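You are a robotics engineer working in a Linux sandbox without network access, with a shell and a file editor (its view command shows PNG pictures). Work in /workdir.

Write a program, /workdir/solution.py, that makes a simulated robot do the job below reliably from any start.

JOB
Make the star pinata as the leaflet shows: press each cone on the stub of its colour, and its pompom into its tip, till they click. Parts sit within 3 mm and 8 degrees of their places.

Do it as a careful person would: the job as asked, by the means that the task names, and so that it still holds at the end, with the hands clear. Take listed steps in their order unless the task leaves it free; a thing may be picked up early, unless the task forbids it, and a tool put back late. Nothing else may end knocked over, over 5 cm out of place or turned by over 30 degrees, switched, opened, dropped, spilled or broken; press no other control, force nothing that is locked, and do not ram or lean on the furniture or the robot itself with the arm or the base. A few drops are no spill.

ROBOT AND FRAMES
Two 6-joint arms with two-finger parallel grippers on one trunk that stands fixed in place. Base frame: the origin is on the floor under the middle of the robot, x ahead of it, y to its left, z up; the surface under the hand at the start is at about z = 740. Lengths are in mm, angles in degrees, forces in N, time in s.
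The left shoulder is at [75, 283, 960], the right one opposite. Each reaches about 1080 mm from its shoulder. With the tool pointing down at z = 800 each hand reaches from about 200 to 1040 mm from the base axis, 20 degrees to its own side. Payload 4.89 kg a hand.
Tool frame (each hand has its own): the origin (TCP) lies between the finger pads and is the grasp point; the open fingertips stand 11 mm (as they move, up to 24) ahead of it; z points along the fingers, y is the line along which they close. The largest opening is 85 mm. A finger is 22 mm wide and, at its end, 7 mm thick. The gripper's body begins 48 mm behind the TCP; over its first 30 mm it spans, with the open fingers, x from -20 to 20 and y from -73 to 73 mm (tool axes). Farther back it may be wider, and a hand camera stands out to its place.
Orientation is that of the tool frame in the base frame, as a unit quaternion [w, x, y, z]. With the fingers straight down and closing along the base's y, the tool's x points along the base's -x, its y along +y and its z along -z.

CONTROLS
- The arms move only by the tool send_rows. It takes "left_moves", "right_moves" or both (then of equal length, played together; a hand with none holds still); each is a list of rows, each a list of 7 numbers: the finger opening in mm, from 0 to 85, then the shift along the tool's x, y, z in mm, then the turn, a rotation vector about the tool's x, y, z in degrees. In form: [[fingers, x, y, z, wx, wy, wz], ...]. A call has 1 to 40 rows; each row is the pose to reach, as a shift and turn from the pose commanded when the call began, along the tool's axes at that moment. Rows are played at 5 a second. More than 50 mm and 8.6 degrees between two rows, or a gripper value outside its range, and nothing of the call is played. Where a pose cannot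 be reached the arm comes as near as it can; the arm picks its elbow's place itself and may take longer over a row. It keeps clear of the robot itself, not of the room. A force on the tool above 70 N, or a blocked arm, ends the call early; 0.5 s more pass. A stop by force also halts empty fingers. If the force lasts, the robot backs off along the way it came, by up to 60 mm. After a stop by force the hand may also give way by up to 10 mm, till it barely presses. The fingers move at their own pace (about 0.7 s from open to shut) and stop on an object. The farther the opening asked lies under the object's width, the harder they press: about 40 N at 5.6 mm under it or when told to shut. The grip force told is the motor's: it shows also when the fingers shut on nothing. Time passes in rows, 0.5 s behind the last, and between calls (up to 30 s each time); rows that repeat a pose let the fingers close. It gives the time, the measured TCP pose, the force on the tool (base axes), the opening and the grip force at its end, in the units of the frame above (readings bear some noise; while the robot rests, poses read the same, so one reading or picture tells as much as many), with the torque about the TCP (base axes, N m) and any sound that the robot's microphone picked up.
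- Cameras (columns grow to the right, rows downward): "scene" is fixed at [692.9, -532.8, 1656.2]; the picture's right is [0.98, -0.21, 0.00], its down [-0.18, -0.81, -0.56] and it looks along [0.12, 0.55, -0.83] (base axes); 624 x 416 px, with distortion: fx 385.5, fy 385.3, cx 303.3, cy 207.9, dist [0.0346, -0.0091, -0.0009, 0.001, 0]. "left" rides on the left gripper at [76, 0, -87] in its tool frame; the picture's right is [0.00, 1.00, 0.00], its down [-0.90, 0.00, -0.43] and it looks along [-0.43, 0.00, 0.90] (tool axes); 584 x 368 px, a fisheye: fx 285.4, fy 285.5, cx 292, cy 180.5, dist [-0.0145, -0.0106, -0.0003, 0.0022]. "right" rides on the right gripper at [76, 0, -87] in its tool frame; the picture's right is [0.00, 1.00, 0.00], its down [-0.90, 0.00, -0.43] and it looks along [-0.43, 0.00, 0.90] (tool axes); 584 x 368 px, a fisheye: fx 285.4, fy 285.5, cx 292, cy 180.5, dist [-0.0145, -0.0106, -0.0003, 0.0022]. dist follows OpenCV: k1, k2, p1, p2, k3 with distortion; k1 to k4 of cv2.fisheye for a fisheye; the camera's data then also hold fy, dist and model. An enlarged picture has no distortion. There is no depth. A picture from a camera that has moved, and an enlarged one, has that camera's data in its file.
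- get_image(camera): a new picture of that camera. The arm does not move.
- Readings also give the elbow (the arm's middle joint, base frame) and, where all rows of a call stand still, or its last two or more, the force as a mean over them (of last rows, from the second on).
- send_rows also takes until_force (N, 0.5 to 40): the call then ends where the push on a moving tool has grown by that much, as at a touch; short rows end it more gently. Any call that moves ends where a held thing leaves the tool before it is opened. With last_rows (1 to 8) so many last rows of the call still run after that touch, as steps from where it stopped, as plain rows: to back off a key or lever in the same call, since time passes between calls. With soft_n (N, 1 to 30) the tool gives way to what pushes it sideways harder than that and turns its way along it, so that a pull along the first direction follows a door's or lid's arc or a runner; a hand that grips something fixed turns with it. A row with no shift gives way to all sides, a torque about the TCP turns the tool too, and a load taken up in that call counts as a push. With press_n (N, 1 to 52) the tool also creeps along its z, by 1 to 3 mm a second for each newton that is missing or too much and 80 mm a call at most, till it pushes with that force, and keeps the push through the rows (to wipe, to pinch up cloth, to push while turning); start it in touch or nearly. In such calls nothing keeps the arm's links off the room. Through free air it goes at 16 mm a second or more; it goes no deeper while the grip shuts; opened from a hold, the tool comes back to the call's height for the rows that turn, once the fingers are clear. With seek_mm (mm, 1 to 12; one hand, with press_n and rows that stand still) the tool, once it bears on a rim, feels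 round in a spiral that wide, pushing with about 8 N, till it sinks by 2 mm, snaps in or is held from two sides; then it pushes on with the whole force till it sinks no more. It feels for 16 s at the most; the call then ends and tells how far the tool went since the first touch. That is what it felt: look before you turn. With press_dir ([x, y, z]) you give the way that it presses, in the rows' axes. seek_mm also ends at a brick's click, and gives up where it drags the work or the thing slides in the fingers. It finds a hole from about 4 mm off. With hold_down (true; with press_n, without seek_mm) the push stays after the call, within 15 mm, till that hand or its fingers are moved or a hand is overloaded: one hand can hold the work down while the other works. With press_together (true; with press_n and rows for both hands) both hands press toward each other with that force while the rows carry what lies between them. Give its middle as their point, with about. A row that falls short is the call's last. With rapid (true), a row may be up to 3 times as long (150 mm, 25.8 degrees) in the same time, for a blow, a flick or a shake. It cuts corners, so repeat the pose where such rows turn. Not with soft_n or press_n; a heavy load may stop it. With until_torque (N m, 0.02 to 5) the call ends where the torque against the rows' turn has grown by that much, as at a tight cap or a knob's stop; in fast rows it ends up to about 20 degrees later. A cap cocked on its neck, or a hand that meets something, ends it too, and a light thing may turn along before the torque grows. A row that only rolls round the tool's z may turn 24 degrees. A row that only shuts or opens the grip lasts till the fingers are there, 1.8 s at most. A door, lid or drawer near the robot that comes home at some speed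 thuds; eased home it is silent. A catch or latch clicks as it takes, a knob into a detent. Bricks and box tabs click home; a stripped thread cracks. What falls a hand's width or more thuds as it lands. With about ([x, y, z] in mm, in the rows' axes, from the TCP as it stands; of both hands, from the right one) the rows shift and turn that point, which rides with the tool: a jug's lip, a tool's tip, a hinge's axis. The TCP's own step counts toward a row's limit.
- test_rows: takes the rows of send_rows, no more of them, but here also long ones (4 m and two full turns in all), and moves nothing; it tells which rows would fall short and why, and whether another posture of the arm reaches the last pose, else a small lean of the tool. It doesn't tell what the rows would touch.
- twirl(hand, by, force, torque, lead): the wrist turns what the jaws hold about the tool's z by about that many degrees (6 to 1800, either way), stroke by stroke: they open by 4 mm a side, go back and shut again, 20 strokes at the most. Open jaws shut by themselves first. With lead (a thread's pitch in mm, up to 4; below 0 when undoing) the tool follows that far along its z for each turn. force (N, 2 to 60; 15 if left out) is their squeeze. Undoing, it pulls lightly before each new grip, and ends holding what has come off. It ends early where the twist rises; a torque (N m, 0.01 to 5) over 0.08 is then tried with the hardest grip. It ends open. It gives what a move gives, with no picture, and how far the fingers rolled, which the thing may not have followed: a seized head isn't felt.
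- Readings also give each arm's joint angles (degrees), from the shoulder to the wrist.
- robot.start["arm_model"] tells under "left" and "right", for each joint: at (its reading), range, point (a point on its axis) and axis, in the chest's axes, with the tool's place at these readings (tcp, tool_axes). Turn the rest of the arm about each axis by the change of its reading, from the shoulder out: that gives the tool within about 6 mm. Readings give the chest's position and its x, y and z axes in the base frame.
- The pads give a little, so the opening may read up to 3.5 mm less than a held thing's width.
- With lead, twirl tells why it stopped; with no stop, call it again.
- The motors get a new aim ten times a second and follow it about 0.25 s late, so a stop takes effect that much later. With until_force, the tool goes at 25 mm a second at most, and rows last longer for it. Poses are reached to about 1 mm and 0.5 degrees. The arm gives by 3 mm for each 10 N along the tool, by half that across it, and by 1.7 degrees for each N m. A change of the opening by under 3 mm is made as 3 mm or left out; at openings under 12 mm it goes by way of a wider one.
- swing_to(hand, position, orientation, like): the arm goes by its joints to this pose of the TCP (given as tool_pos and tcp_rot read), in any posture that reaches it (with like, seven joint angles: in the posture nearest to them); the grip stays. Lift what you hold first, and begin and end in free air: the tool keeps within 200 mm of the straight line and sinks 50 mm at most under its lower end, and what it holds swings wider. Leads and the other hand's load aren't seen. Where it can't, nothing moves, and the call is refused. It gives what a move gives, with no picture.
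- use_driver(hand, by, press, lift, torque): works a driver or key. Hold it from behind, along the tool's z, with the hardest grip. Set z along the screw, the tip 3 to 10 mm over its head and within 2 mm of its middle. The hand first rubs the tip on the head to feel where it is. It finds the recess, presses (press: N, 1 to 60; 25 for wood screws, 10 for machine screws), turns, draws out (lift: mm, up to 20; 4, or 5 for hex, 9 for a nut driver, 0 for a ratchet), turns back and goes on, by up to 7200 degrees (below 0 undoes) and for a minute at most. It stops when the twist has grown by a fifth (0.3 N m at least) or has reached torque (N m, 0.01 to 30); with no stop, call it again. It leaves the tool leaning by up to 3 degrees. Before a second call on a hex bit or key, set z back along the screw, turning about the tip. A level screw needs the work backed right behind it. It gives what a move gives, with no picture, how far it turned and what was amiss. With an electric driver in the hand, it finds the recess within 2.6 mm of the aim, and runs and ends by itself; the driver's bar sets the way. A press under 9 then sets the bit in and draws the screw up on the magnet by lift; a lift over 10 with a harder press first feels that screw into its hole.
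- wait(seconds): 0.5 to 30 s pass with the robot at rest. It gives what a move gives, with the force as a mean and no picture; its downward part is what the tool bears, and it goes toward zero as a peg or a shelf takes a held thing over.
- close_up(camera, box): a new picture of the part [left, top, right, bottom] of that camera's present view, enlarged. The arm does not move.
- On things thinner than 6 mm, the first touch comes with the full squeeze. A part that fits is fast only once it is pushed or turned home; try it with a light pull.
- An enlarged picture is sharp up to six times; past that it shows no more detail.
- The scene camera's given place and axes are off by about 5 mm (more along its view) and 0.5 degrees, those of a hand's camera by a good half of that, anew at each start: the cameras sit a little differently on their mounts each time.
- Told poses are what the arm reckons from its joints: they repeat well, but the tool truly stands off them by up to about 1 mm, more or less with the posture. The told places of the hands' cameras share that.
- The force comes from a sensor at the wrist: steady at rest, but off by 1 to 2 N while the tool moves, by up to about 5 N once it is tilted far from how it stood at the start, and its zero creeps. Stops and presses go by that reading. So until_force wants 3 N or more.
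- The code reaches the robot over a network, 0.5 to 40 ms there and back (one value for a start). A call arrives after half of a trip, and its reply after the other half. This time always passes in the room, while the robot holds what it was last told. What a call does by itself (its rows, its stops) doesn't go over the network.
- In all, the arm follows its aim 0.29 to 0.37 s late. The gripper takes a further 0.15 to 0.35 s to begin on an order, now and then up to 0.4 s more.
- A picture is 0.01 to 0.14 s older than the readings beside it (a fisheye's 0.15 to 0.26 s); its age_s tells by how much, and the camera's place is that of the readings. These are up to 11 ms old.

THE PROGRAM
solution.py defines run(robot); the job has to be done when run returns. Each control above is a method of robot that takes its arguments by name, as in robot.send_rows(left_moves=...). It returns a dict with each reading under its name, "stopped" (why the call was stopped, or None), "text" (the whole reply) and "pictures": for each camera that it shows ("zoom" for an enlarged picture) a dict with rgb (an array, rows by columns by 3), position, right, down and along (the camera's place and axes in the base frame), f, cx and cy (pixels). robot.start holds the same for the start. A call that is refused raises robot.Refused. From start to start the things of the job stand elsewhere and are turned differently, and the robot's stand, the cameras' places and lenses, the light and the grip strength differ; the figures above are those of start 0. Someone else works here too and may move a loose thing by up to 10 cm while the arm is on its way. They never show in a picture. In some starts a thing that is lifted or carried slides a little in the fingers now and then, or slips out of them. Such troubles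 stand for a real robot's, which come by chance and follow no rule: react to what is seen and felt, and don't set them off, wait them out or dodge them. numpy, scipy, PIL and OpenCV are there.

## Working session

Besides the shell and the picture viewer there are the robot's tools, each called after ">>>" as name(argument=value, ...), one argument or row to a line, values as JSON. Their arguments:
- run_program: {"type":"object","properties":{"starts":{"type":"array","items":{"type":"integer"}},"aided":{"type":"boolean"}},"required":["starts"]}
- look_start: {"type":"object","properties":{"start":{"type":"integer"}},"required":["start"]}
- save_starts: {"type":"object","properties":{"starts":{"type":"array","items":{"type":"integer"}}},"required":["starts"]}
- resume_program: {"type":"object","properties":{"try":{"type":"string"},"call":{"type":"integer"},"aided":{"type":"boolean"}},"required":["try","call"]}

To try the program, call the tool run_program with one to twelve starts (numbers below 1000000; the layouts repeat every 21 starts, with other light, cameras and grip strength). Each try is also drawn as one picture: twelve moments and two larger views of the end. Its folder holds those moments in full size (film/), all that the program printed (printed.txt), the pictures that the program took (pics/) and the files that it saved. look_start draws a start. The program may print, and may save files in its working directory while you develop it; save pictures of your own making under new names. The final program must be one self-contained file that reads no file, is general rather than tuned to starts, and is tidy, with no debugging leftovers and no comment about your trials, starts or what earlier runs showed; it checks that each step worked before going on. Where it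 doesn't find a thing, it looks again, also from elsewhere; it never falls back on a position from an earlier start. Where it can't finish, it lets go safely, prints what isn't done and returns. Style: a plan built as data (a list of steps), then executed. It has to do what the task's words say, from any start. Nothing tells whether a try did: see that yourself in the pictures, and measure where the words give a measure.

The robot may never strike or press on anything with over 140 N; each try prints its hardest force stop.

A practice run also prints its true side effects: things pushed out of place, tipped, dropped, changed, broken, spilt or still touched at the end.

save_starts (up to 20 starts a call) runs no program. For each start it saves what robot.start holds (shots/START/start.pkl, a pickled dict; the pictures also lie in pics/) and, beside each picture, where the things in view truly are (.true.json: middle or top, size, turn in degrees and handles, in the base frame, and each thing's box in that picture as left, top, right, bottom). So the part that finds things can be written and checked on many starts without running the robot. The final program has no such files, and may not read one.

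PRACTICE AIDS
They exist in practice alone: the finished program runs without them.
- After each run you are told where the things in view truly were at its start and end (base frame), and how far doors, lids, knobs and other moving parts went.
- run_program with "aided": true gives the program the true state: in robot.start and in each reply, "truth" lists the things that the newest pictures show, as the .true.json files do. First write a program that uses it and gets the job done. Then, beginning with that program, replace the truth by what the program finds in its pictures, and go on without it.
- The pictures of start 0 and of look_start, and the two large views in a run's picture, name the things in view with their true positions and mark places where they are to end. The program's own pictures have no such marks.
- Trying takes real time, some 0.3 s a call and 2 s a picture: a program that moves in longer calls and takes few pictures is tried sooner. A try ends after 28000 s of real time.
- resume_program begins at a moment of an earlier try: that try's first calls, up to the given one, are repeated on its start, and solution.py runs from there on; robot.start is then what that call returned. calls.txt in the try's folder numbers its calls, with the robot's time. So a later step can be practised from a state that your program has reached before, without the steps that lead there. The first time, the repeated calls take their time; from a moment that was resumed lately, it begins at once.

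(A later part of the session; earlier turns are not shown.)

```bash
cd /workdir && ls && wc -l src/*.py && cat src/10_head.py src/20_space.py
```

```text
build.sh
pics
runs
shots
solution.py
src
start0
work
  217 src/10_head.py
  332 src/20_space.py
  232 src/30_view.py
  304 src/40_find.py
  336 src/50_plan.py
  540 src/60_work.py
 1961 total
"""Builds the star pinata.

The pot is turned so that one stub after the other faces the working hand. That hand
sets the part on loosely, guided by both hand cameras; then the other hand holds the pot
and the part is pressed till it clicks.  Lengths are in mm, angles in degrees.
"""
import copy
import itertools
import math
from collections import namedtuple

import cv2
import numpy as np
from scipy.optimize import least_squares
from scipy.spatial.transform import Rotation

# The leaflet's steps, in its order.
PLAN = [
    ("survey",),
    ("calibrate",),
    ("station", "cone"),
    ("fit", "cone", "orange"),
    ("fit", "cone", "blue"),
    ("fit", "cone", "green"),
    ("fit", "cone", "red"),
    ("fit", "cone", "purple"),
    ("fit", "cone", "pink"),
    ("fit", "cone", "yellow"),
    ("station", "pompom"),
    ("fit", "pompom", "orange"),
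    ("fit", "pompom", "blue"),
    ("fit", "pompom", "red"),
    ("fit", "pompom", "purple"),
    ("fit", "pompom", "pink"),
    ("fit", "pompom", "green"),
    ("fit", "pompom", "yellow"),
    ("inspect",),
]

# Hue, its tolerance and the least saturation of each colour.
COLOURS = {
    "orange": (21, 11, 0.64),
    "blue": (224, 17, 0.38),
    "red": (1, 13.5, 0.54),
    "purple": (271, 21, 0.32),
    "pink": (-29, 16, 0.42),
    "green": (124, 46, 0.30),
    "yellow": (48, 12, 0.56),
}
RING = ["orange", "blue", "red", "purple", "pink", "green"]  # clockwise from above
TOP = "yellow"

# The kit. Profiles are (place along the axis, radius); a stub's count from the pot's middle.
TABLE = 740.0
POT_HEIGHT, POT_RADIUS, STUB_RISE = 90.0, 55.0, 25.2
FLANGE = [(50.6, 23.4), (58.1, 23.4)]
PLUG = [(58.1, 18.0), (68.6, 18.0), (75.1, 14.1)]
CONE = [(0.0, 22.4), (15.0, 22.2), (91.8, 7.15)]
BAND = (8.9, 18.8)  # where a cone is white
BALL, FRINGE, BALL_FLAT, PEG_END, PEG_RADIUS = 13.5, 15.0, 12.2, 27.2, 2.4
BOARDS = {"cone": (220.0, 9.0), "pompom": (190.0, 22.0)}  # side and thickness
LEAFLET = (420.0, 297.0, 30.0)  # width, height and lean
SEAT = {"cone": FLANGE[1][0], "pompom": FLANGE[1][0] + CONE[-1][0] + BALL_FLAT}
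OUTER_END = {"cone": CONE[-1][0], "pompom": BALL}
OVERLAP = {"cone": PLUG[-1][0] - PLUG[0][0], "pompom": PEG_END - BALL_FLAT}

PARTS = [(kind, colour) for kind in ("cone", "pompom") for colour in COLOURS]

# The work.
ATTEMPTS = 5  # at each step
SURVEYS = [[(730, 130), (730, 400)], [(810, 250), (620, 280)], [(650, 0), (660, 580)]]  # places to look down from
CALIBRATION = [(0, 58, 360, 0), (-40, 50, 250, -50), (0, 42, 230, 0), (40, 55, 280, 60)]  # azimuth, rise, distance, roll
PUSHES = (9, 16, 21, 25, 29, 33, 35, 35)  # forces in N with which a part is pressed, till it clicks
GIVE = 0.38  # how far an arm yields to each newton
SQUEEZE = {"cone": 4.3, "pompom": 10.0}  # how far under a part's width the fingers are sent: card caves in under a full grip
APPROACH, LIFT, RELEASE = 45.0, 40.0, 11.0  # way in to a grasp, way up from it, opening to let go
STANDOFF, CLEAR = 14.0, 40.0  # where a part first stops before its joint, and the helper's fingers behind the pot
VIEWING = 80.0  # opening for a free view
SERVING = 100.0  # azimuth, towards the worker, of the stub that is served

UP = np.array([0.0, 0.0, 1.0])


class Trouble(Exception):
    """A step did not go as planned."""


# ------------------------------------------------------------------ geometry

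class Pose(namedtuple("Pose", "p R")):
    """A place and three axes (the columns of R)."""

    @property
    def z(self):
        return self.R[:, 2]

    def apply(self, points):
        return np.asarray(points, float) @ self.R.T + self.p

    def times(self, other):
        return Pose(self.apply(other.p), self.R @ other.R)

    def inverse(self):
        return Pose(-self.p @ self.R, self.R.T)

    def shifted(self, by):
        return Pose(self.p + by, self.R)

    def backed(self, by):
        return self.shifted(-by * self.z)


def norm(v):
    return math.sqrt(np.dot(v, v))


def unit(v):
    return np.asarray(v, float) / max(norm(v), 1e-9)


def cross(a, b):
    return np.array([a[1] * b[2] - a[2] * b[1], a[2] * b[0] - a[0] * b[2], a[0] * b[1] - a[1] * b[0]])


def wrap(degrees):
    return (degrees + 180.0) % 360.0 - 180.0


def heading(azimuth, rise=0.0):
    a, e = math.radians(azimuth), math.radians(rise)
    return np.array([math.cos(a) * math.cos(e), math.sin(a) * math.cos(e), math.sin(e)])


def azimuth_of(v):
    return math.degrees(math.atan2(v[1], v[0]))


def angle(a, b):
    return math.degrees(math.atan2(norm(cross(a, b)), float(np.dot(a, b))))


def spin(vector):
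    """Rotation matrix of a rotation vector in degrees."""
    return cv2.Rodrigues(np.radians(np.asarray(vector, float)))[0]


def spin_of(R):
    return Rotation.from_matrix(R).as_rotvec(degrees=True)


def swing(a, b):
    """Rotation vector of the least turn that takes direction a to b."""
    return unit(cross(a, b)) * angle(a, b)


def frame(z, x=None):
    """Axes with the given z, and x as near to the given one as can be."""
    z = unit(z)
    if x is None or norm(cross(z, x)) < 1e-4:
        x = np.eye(3)[np.argmin(np.abs(z))]
    x = unit(x - z * np.dot(x, z))
    return np.column_stack([x, cross(z, x), z])


def revolve(profile, count=40):
    turn = np.linspace(0, 2 * np.pi, count, endpoint=False)
    return np.vstack([np.c_[r * np.cos(turn), r * np.sin(turn), np.full(count, s)] for s, r in profile])


def sphere(count):
    """Evenly spread unit vectors."""
    z, turn = np.linspace(-1, 1, 2 * count + 1)[1::2], np.arange(count) * math.pi * (3 - math.sqrt(5))
    return np.c_[np.sqrt(1 - z * z) * np.cos(turn), np.sqrt(1 - z * z) * np.sin(turn), z]


def cone_radius(s):
    return float(np.interp(s, *zip(*CONE)))


def pot_pose(x, y, yaw, z=TABLE + POT_HEIGHT):
    """The pot stands upright; its x axis points to the first stub of the ring."""
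    return Pose(np.array([x, y, z], float), spin([0, 0, yaw]))


def stub_pose(colour, out=0.0):
    """A frame on a stub's axis, in the pot's frame; z points outward."""
    axis = UP if colour == TOP else heading(-60 * RING.index(colour), STUB_RISE)
    return Pose(axis * out, frame(axis, UP))


BALL_PROFILE = [(FRINGE * math.sin(t), FRINGE * math.cos(t)) for t in np.linspace(-0.95, 1.3, 14)]
PEG_PROFILE = [(-PEG_END, 1.3), (4.0 - PEG_END, PEG_RADIUS), (-BALL_FLAT, PEG_RADIUS)]
DIRECTIONS = sphere(6000)
OUTLINE = {"cone": revolve(CONE), "pompom": revolve(BALL_PROFILE, 28), "ball": sphere(400) * FRINGE}
PEG = revolve(PEG_PROFILE, 20)
SEAMS = [revolve([(s, cone_radius(s)), (s + way, cone_radius(s + way))]) for s, way in zip(BAND, (-1, 1))]

# A convex piece of a body; or a seam: a ring where the colour ends, followed by a ring on its coloured side.
Piece = namedtuple("Piece", "points colour seam", defaults=[False])


def part_pieces(kind, colour):
    """The pieces of a cone, a pompom or just its ball; a peg has no colour of its own."""
    extras = {"cone": [Piece(seam, colour, True) for seam in SEAMS], "pompom": [Piece(PEG, None)], "ball": []}
    return [Piece(OUTLINE[kind], colour)] + extras[kind]


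def pot_pieces(fitted):
    """The coloured pieces of the pot with the parts that it bears."""
    pieces = []
    for colour in COLOURS:
        pieces.append(Piece(stub_pose(colour).apply(revolve(FLANGE)), colour))
        if ("cone", colour) not in fitted:
            pieces.append(Piece(stub_pose(colour).apply(revolve(PLUG)), colour))
    for kind, colour in fitted:
        pieces.append(Piece(stub_pose(colour, SEAT[kind]).apply(OUTLINE[kind]), colour))
    return pieces


# ------------------------------------------------------------------ free space

class Solids:
    """Obstacles as tapered rods, balls and boxes, standing on the table."""

    def __init__(self, floor=TABLE):
        self.floor = floor
        self.rods, self.balls, self.boxes = [], [], []

    def add_profile(self, pose, profile):
        for (s0, r0), (s1, r1) in zip(profile, profile[1:]):
            self.rods.append(np.r_[pose.p + s0 * pose.z, pose.z, s1 - s0, r0, r1])

    def add_part(self, kind, pose):
        if kind == "cone":
            self.add_profile(pose, CONE)
        else:
            self.balls.append(np.r_[pose.p, BALL])
            self.add_profile(pose, [(-PEG_END, PEG_RADIUS), (0.0, PEG_RADIUS)])

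    def add_pot(self, pose, fitted):
        self.balls.append(np.r_[pose.p, POT_RADIUS])
        self.add_profile(pose, [(-POT_HEIGHT, POT_RADIUS), (8 - POT_HEIGHT, POT_RADIUS), (-50.0, 22.0)])
        for colour in COLOURS:
            stub = pose.times(stub_pose(colour))
            self.add_profile(stub, FLANGE)
            if ("cone", colour) not in fitted:
                self.add_profile(stub, PLUG)
        for kind, colour in fitted:
            self.add_part(kind, pose.times(stub_pose(colour, SEAT[kind])))

    def distance(self, points):
        """Distance of each point from the nearest solid (negative inside)."""
        least = points[:, 2] - self.floor
        square = (points ** 2).sum(1)[:, None]
        if self.rods:
            rod = np.array(self.rods)
            base, axis, length, r0, r1 = rod[:, :3], rod[:, 3:6], rod[:, 6], rod[:, 7], rod[:, 8]
            s = points @ axis.T - (base * axis).sum(1)
            off = np.sqrt(np.maximum(square - 2 * points @ base.T + (base ** 2).sum(1) - s * s, 0))
            slope = (r1 - r0) / length
            side = (off - r0 - slope * np.clip(s, 0, length)) / np.hypot(1, slope)
            end = np.maximum(-s, s - length)
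            gap = np.where((side > 0) & (end > 0), np.hypot(side, end), np.maximum(side, end))
            least = np.minimum(least, gap.min(1))
        if self.balls:
            ball = np.array(self.balls)
            far = np.sqrt(np.maximum(square - 2 * points @ ball[:, :3].T + (ball[:, :3] ** 2).sum(1), 0))
            least = np.minimum(least, (far - ball[:, 3]).min(1))
        for pose, half in self.boxes:
            q = np.abs((points - pose.p) @ pose.R) - half
            least = np.minimum(least, np.linalg.norm(np.maximum(q, 0), axis=1) + np.minimum(q.max(1), 0))
        return least

    def clearance(self, balls):
        """The least gap between the solids and balls given as rows (x, y, z, radius)."""
        group = np.arange(len(balls)) // 12  # only groups whose first ball is near enough are measured in full
        lead = balls[::12]
        near = self.distance(lead[:, :3])
        offset = balls[:, :3] - lead[group, :3]
        close = balls[near[group] - np.sqrt((offset * offset).sum(1)) - balls[:, 3] <= (near - lead[:, 3]).min() + 1e-6]
        return float((self.distance(close[:, :3]) - close[:, 3]).min())


def fingertip(gap):
    """How far the fingertips stand ahead of the tool's origin."""
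    return float(np.interp(gap, [0, 25, 40, 50, 65, 85], [24.6, 24.5, 23.2, 21.6, 18.3, 11.5]))


def finger_boxes(gap):
    """The fingers' boxes in the tool frame, as (low corner, high corner, point spacing)."""
    tip, g = fingertip(gap), gap / 2
    one = [((-11, g, tip - 38), (11, g + 7, tip), 3.7),
           ((-9, g + 7, tip - 38), (9, g + 13.5, tip - 6), 8),
           ((-19, g - 1, tip - 58), (19, g + 14, tip - 38), 11),
           ((-14, g + 14, tip - 62), (14, g + 34, tip - 42), 11),
           ((-19, g + 10, -92), (19, 67 + gap / 14, tip - 62), 16)]
    return one + [((lo[0], -hi[1], lo[2]), (hi[0], -lo[1], hi[2]), step) for lo, hi, step in one]


BODY_BOXES = [((-20, -42, -102), (20, 42, -47), 14),
              ((-55, -19, -121), (-30, 19, -82), 14),
              ((64, -21, -116), (99, 21, -81), 14),
              ((36, -10, -126), (70, 10, -104), 20)]
EYE = np.array([76.0, 0.0, -99.0])  # the way from the pads to the hand's camera
_hand_balls = {}


def hand_balls(gap):
    """The hand's surface in the tool frame; all but the pads keep a few mm more room."""
    gap = round(gap)
    if gap not in _hand_balls:
        rows = [[0, 0, -back, 41] for back in range(140, 240, 20)]
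        rows += [[*point, 4] for point in revolve([(-102, 37.5), (-118, 37.5)], 16)]
        for lo, hi, step in finger_boxes(gap) + BODY_BOXES:
            ticks = [np.linspace(a, b, math.ceil((b - a) / step) + 1) for a, b in zip(lo, hi)]
            grid = np.array(list(itertools.product(*ticks)))
            skin = grid[(np.isclose(grid, lo) | np.isclose(grid, hi)).any(1)]
            rows += [[*point, 0 if step < 10 else step / 4] for point in skin]
        _hand_balls[gap] = np.array(rows, float)
    return _hand_balls[gap]


# The hand in a few large balls, as the other arm has to reckon with it.
HAND_BULK = np.array([[0, y, z, r] for y, z, r in [(0, 0, 26), (-35, 0, 26), (35, 0, 26), (-45, -40, 36), (45, -40, 36),
                                                   (-45, -80, 36), (45, -80, 36), (0, -60, 36), (0, -110, 56),
                                                   (0, -160, 44), (0, -200, 44)]] + [[80, 0, -98, 32]], float)


def placed(balls, pose):
    return np.c_[pose.apply(balls[:, :3]), balls[:, 3]]


def part_balls(kind):
    """A part's shape as balls in its own frame."""
    if kind == "cone":
        return np.c_[revolve([(s, cone_radius(s)) for s in np.linspace(0, CONE[-1][0], 9)], 12), np.zeros(108)]
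    return np.array([[0, 0, 0, BALL]] + [[0, 0, -s, PEG_RADIUS] for s in (15, 19, 22, 25)], float)


# ------------------------------------------------------------------ arms

def eased(count):
    """Shares of a way, at most 1 / count apart, that begin and end slowly."""
    pace = np.ones(count) if count < 3 else np.r_[0.3, 0.7, np.ones(count - 2), 0.7, 0.3]
    return np.cumsum(pace) / pace.sum()


class Arm:
    """Closed-form kinematics of one arm, measured from the model that the robot gives."""

    LIMITS = np.array([[-120, 120], [-70, 104], [15, 156], [-55, 262], [22, 158], [-168, 168]], float)
    SPACING = np.array([np.roll([1 - t, t, 0, 0, 0, 0, 0], first) for first, count in ((0, 8), (2, 4), (4, 4), (6, 1))
                        for t in np.linspace(0, 1, count)])

    def __init__(self, start, side):
        model = start["arm_model"][side]
        chest = np.array(start["chest position"], float)
        point = np.array(model["point"], float) + chest
        axis = np.array(model["axis"], float)
        self.side = 1.0 if side == "left" else -1.0
        self.base = point[0]
        self.upper = norm(cross(point[3] - point[1], axis[1]))
        self.fore = norm(cross(point[4] - point[3], axis[1]))
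        self.elbow_offset = (point[3] - point[0]) @ axis[1]
        self.offset = (point[5] - point[0]) @ axis[1]
        self.wrist = abs((point[6] - point[5]) @ axis[5])
        self.tool = abs((np.array(model["tcp"]) + chest - point[5]) @ np.array(model["tool_axes"][2]))

    def plane(self, p, z):
        """The last wrist joint, the arm plane's azimuth and normal, and the middle wrist axis."""
        last = p - self.tool * z
        d = last - self.base
        azimuth = azimuth_of(d) - math.degrees(math.asin(self.offset / max(math.hypot(d[0], d[1]), 200.0)))
        across = heading(azimuth + 90)
        return last, azimuth, across, unit(cross(z, across))

    def roll(self, pose):
        link = self.plane(pose.p, pose.z)[3]
        return math.degrees(math.atan2(link @ pose.R[:, 1], -link @ pose.R[:, 0]))

    def rolled(self, p, z, roll):
        """The tool pose at p along z with the last joint at the given angle."""
        return Pose(p, frame(z, spin(z * roll) @ -self.plane(p, z)[3]))

    def joints(self, pose):
        """The joint angles at a tool pose, or None if the arm is too short or too long for it."""
        last, azimuth, across, link = self.plane(pose.p, pose.z)
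        ahead, middle = heading(azimuth), last - self.wrist * link - self.base
        x, h = middle @ ahead, middle[2]
        c = (x * x + h * h - self.upper ** 2 - self.fore ** 2) / (2 * self.upper * self.fore)
        if abs(c) > 1 or norm((last - self.base)[:2]) < 220:
            return None
        bend = math.acos(c)
        lift = math.atan2(x, h) - math.atan2(self.fore * math.sin(bend), self.upper + self.fore * c)
        pitch = (math.degrees(lift + bend + math.atan2(link[2], link @ ahead)) + 76) % 360 - 76
        roll = math.atan2(link @ pose.R[:, 1], -link @ pose.R[:, 0])
        return np.array([azimuth, math.degrees(lift), math.degrees(bend), pitch, angle(pose.z, across), math.degrees(roll)])

    def reaches(self, pose, slack=0.0):
        joints = self.joints(pose)
        return joints is not None and bool((np.abs(joints - np.clip(joints, *self.LIMITS.T)) <= slack).all())

    def links(self, pose):
        """The forearm and the wrist as balls."""
        last, azimuth, across, link = self.plane(pose.p, pose.z)
        joints, middle = self.joints(pose), last - self.wrist * link
        elbow = self.base + self.elbow_offset * across + self.upper * heading(azimuth, 30 if joints is None else 90 - joints[1])
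        first = middle + (self.elbow_offset - self.offset) * across
        ends = np.array([elbow, first, first + 20 * self.side * across, middle, middle - 20 * link, last, last - 20 * pose.z])
        return np.c_[self.SPACING @ ends, np.full(len(self.SPACING), 49.0)]

    def path(self, a, b, step=30.0, turn=7.0):
        """Poses from a to b: the tool goes straight and its last joint turns evenly."""
        tilt, roll_a, roll_b = swing(a.z, b.z), self.roll(a), self.roll(b)

        def at(t):
            return self.rolled(a.p + t * (b.p - a.p), spin(tilt * t) @ a.z, roll_a + t * (roll_b - roll_a))

        probe = [at(t) for t in np.linspace(0, 1, 7)]
        fastest = 6 * max(norm(spin_of(u.R.T @ v.R)) for u, v in zip(probe, probe[1:]))
        count = max(1, math.ceil(max(norm(b.p - a.p) / step, fastest / turn)))
        return at, count


class Hand:
    """One hand: its readings, its moves and its camera."""

    def __init__(self, rig, side):
        self.rig, self.side = rig, side
        self.arm = Arm(rig.robot.start, side)
        self.opening = min(85.0, self.gap)
        self.lens = rig.robot.start["pictures"][side]
        self.mount = self.pose.inverse().times(camera_pose(self.lens))
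        self.mount_error = np.zeros(6)
        self.load = None  # the held part and its pose in the tool frame

    def reading(self, name):
        return self.rig.state[f"{self.side}_{name}"]

    @property
    def pose(self):
        w, x, y, z = self.reading("tcp_rot")
        return Pose(np.array(self.reading("tool_pos"), float), Rotation.from_quat([x, y, z, w]).as_matrix())

    @property
    def gap(self):
        return float(self.reading("finger_gap"))

    @property
    def force(self):
        return np.array(self.reading("force"), float)

    def balls(self, pose, gap, load=None):
        """Hand, arm and load as balls with the tool at a pose within reach."""
        rows = [placed(hand_balls(gap), pose), self.arm.links(pose)]
        if load:
            (kind, _), held = load
            rows.append(placed(part_balls(kind), pose.times(held)))
        return np.vstack(rows)

    def bulk(self):
        return np.vstack([placed(HAND_BULK, self.pose), self.arm.links(self.pose)])

    def play(self, poses, **options):
        """Sends the poses as rows; tells whether all were played."""
        for first in range(0, len(poses), 40):
            back = self.pose.inverse()
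            steps = [back.times(pose) for pose in poses[first:first + 40]]
            rows = [[float(v) for v in (self.opening, *step.p, *spin_of(step.R))] for step in steps]
            if self.rig.call("send_rows", **{self.side + "_moves": rows}, **options)["stopped"]:
                return False
        return True

    def move(self, *goals, step=42.0, turn=7.5, settle=1, **options):
        """Goes straight from pose to pose, easing in and out; tells whether nothing stopped it."""
        poses = []
        for start, goal in zip((self.pose,) + goals, goals):
            at, count = self.arm.path(start, goal, step, turn)
            poses += map(at, eased(count) if step > 8 else np.arange(1, count + 1) / count)
        while poses:
            # A call's rows stay well under half a turn from its start.
            turned = [norm(spin_of(self.pose.R.T @ pose.R)) > 150 for pose in poses[:38]] + [True]
            batch, poses = poses[:turned.index(True)], poses[turned.index(True):]
            if not self.play(batch + batch[-1:] * settle, **options):
                return False
            if norm(self.pose.p - batch[-1].p) > 25:
                raise Trouble(f"the {self.side} arm fell short")
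        return True

    @property
    def grips(self):
        """Whether something keeps the fingers from the opening asked."""
        return self.gap - self.opening > 1.5

    def set_gap(self, opening):
        self.opening = max(0.0, float(opening))
        self.play([self.pose] * 2)

    def aim(self, target, direction, distance, x_hint, above=6.0):
        """The tool pose whose camera sees the target from that direction, clear of the fingers."""
        sight = frame(-unit(direction), x_hint)
        ray = self.mount.R @ np.array([0, -math.sin(math.radians(above)), math.cos(math.radians(above))])
        R = sight @ frame(ray, np.array([1.0, 0, 0])).T
        return Pose(target + distance * unit(direction) - R @ self.mount.p, R)

    def look(self, target=None, half=None):
        """An enlarged picture of the ball about the target, or of the whole middle of the view."""
        height, width = self.lens["rgb"].shape[:2]
        if target is None:
            u, v, size = self.lens["cx"], height / 2, height / 2
        else:
            ray = self.pose.times(self.mount).inverse().apply(target)
            u, v = self.lens["f"] * math.radians(angle(ray, UP)) * unit(ray[:2]) + [self.lens["cx"], self.lens["cy"]]
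            size = np.clip(self.lens["f"] * half / norm(ray), 30, height / 2)
        u, v = np.clip(u, size, width - size), np.clip(v, size, height - size)
        box = [int(u - size), int(v - size), int(u + size), int(v + size)]
        picture = self.rig.call("close_up", camera=self.side, box=box)["pictures"]["zoom"]
        view = View(picture, self.side, self.mount_error)
        for hand in self.rig.hands.values():
            view.hide(hand.pose, finger_boxes(hand.gap) + BODY_BOXES[:1 if hand is self else 4])
        return view


class Rig:
    """The robot, its latest readings and what its microphone has picked up."""

    def __init__(self, robot):
        self.robot, self.state, self.clicks = robot, dict(robot.start), 0
        self.hands = {side: Hand(self, side) for side in ("left", "right")}

    def call(self, name, **arguments):
        try:
            reply = getattr(self.robot, name)(**arguments)
        except self.robot.Refused as refusal:
            raise Trouble(f"{name} was refused: {refusal}") from refusal
        self.state.update(reply)
        heard = " ".join(line for line in reply["text"].splitlines() if line.startswith("heard"))
        self.clicks += "snap" in heard or "click" in heard
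        return reply

    def nudge(self, shifts):
        """Shifts the aims of the hands together."""
        shares = np.linspace(0, 1, math.ceil(max(map(norm, shifts.values())) / 4 + 1e-6) + 1)[1:]
        moves = {hand.side + "_moves": [[hand.opening, *map(float, share * shift @ hand.pose.R), 0, 0, 0] for share in (*shares, 1)]
                 for hand, shift in shifts.items()}
        self.call("send_rows", **moves)

    def other(self, hand):
        return self.hands["right" if hand.side == "left" else "left"]
```

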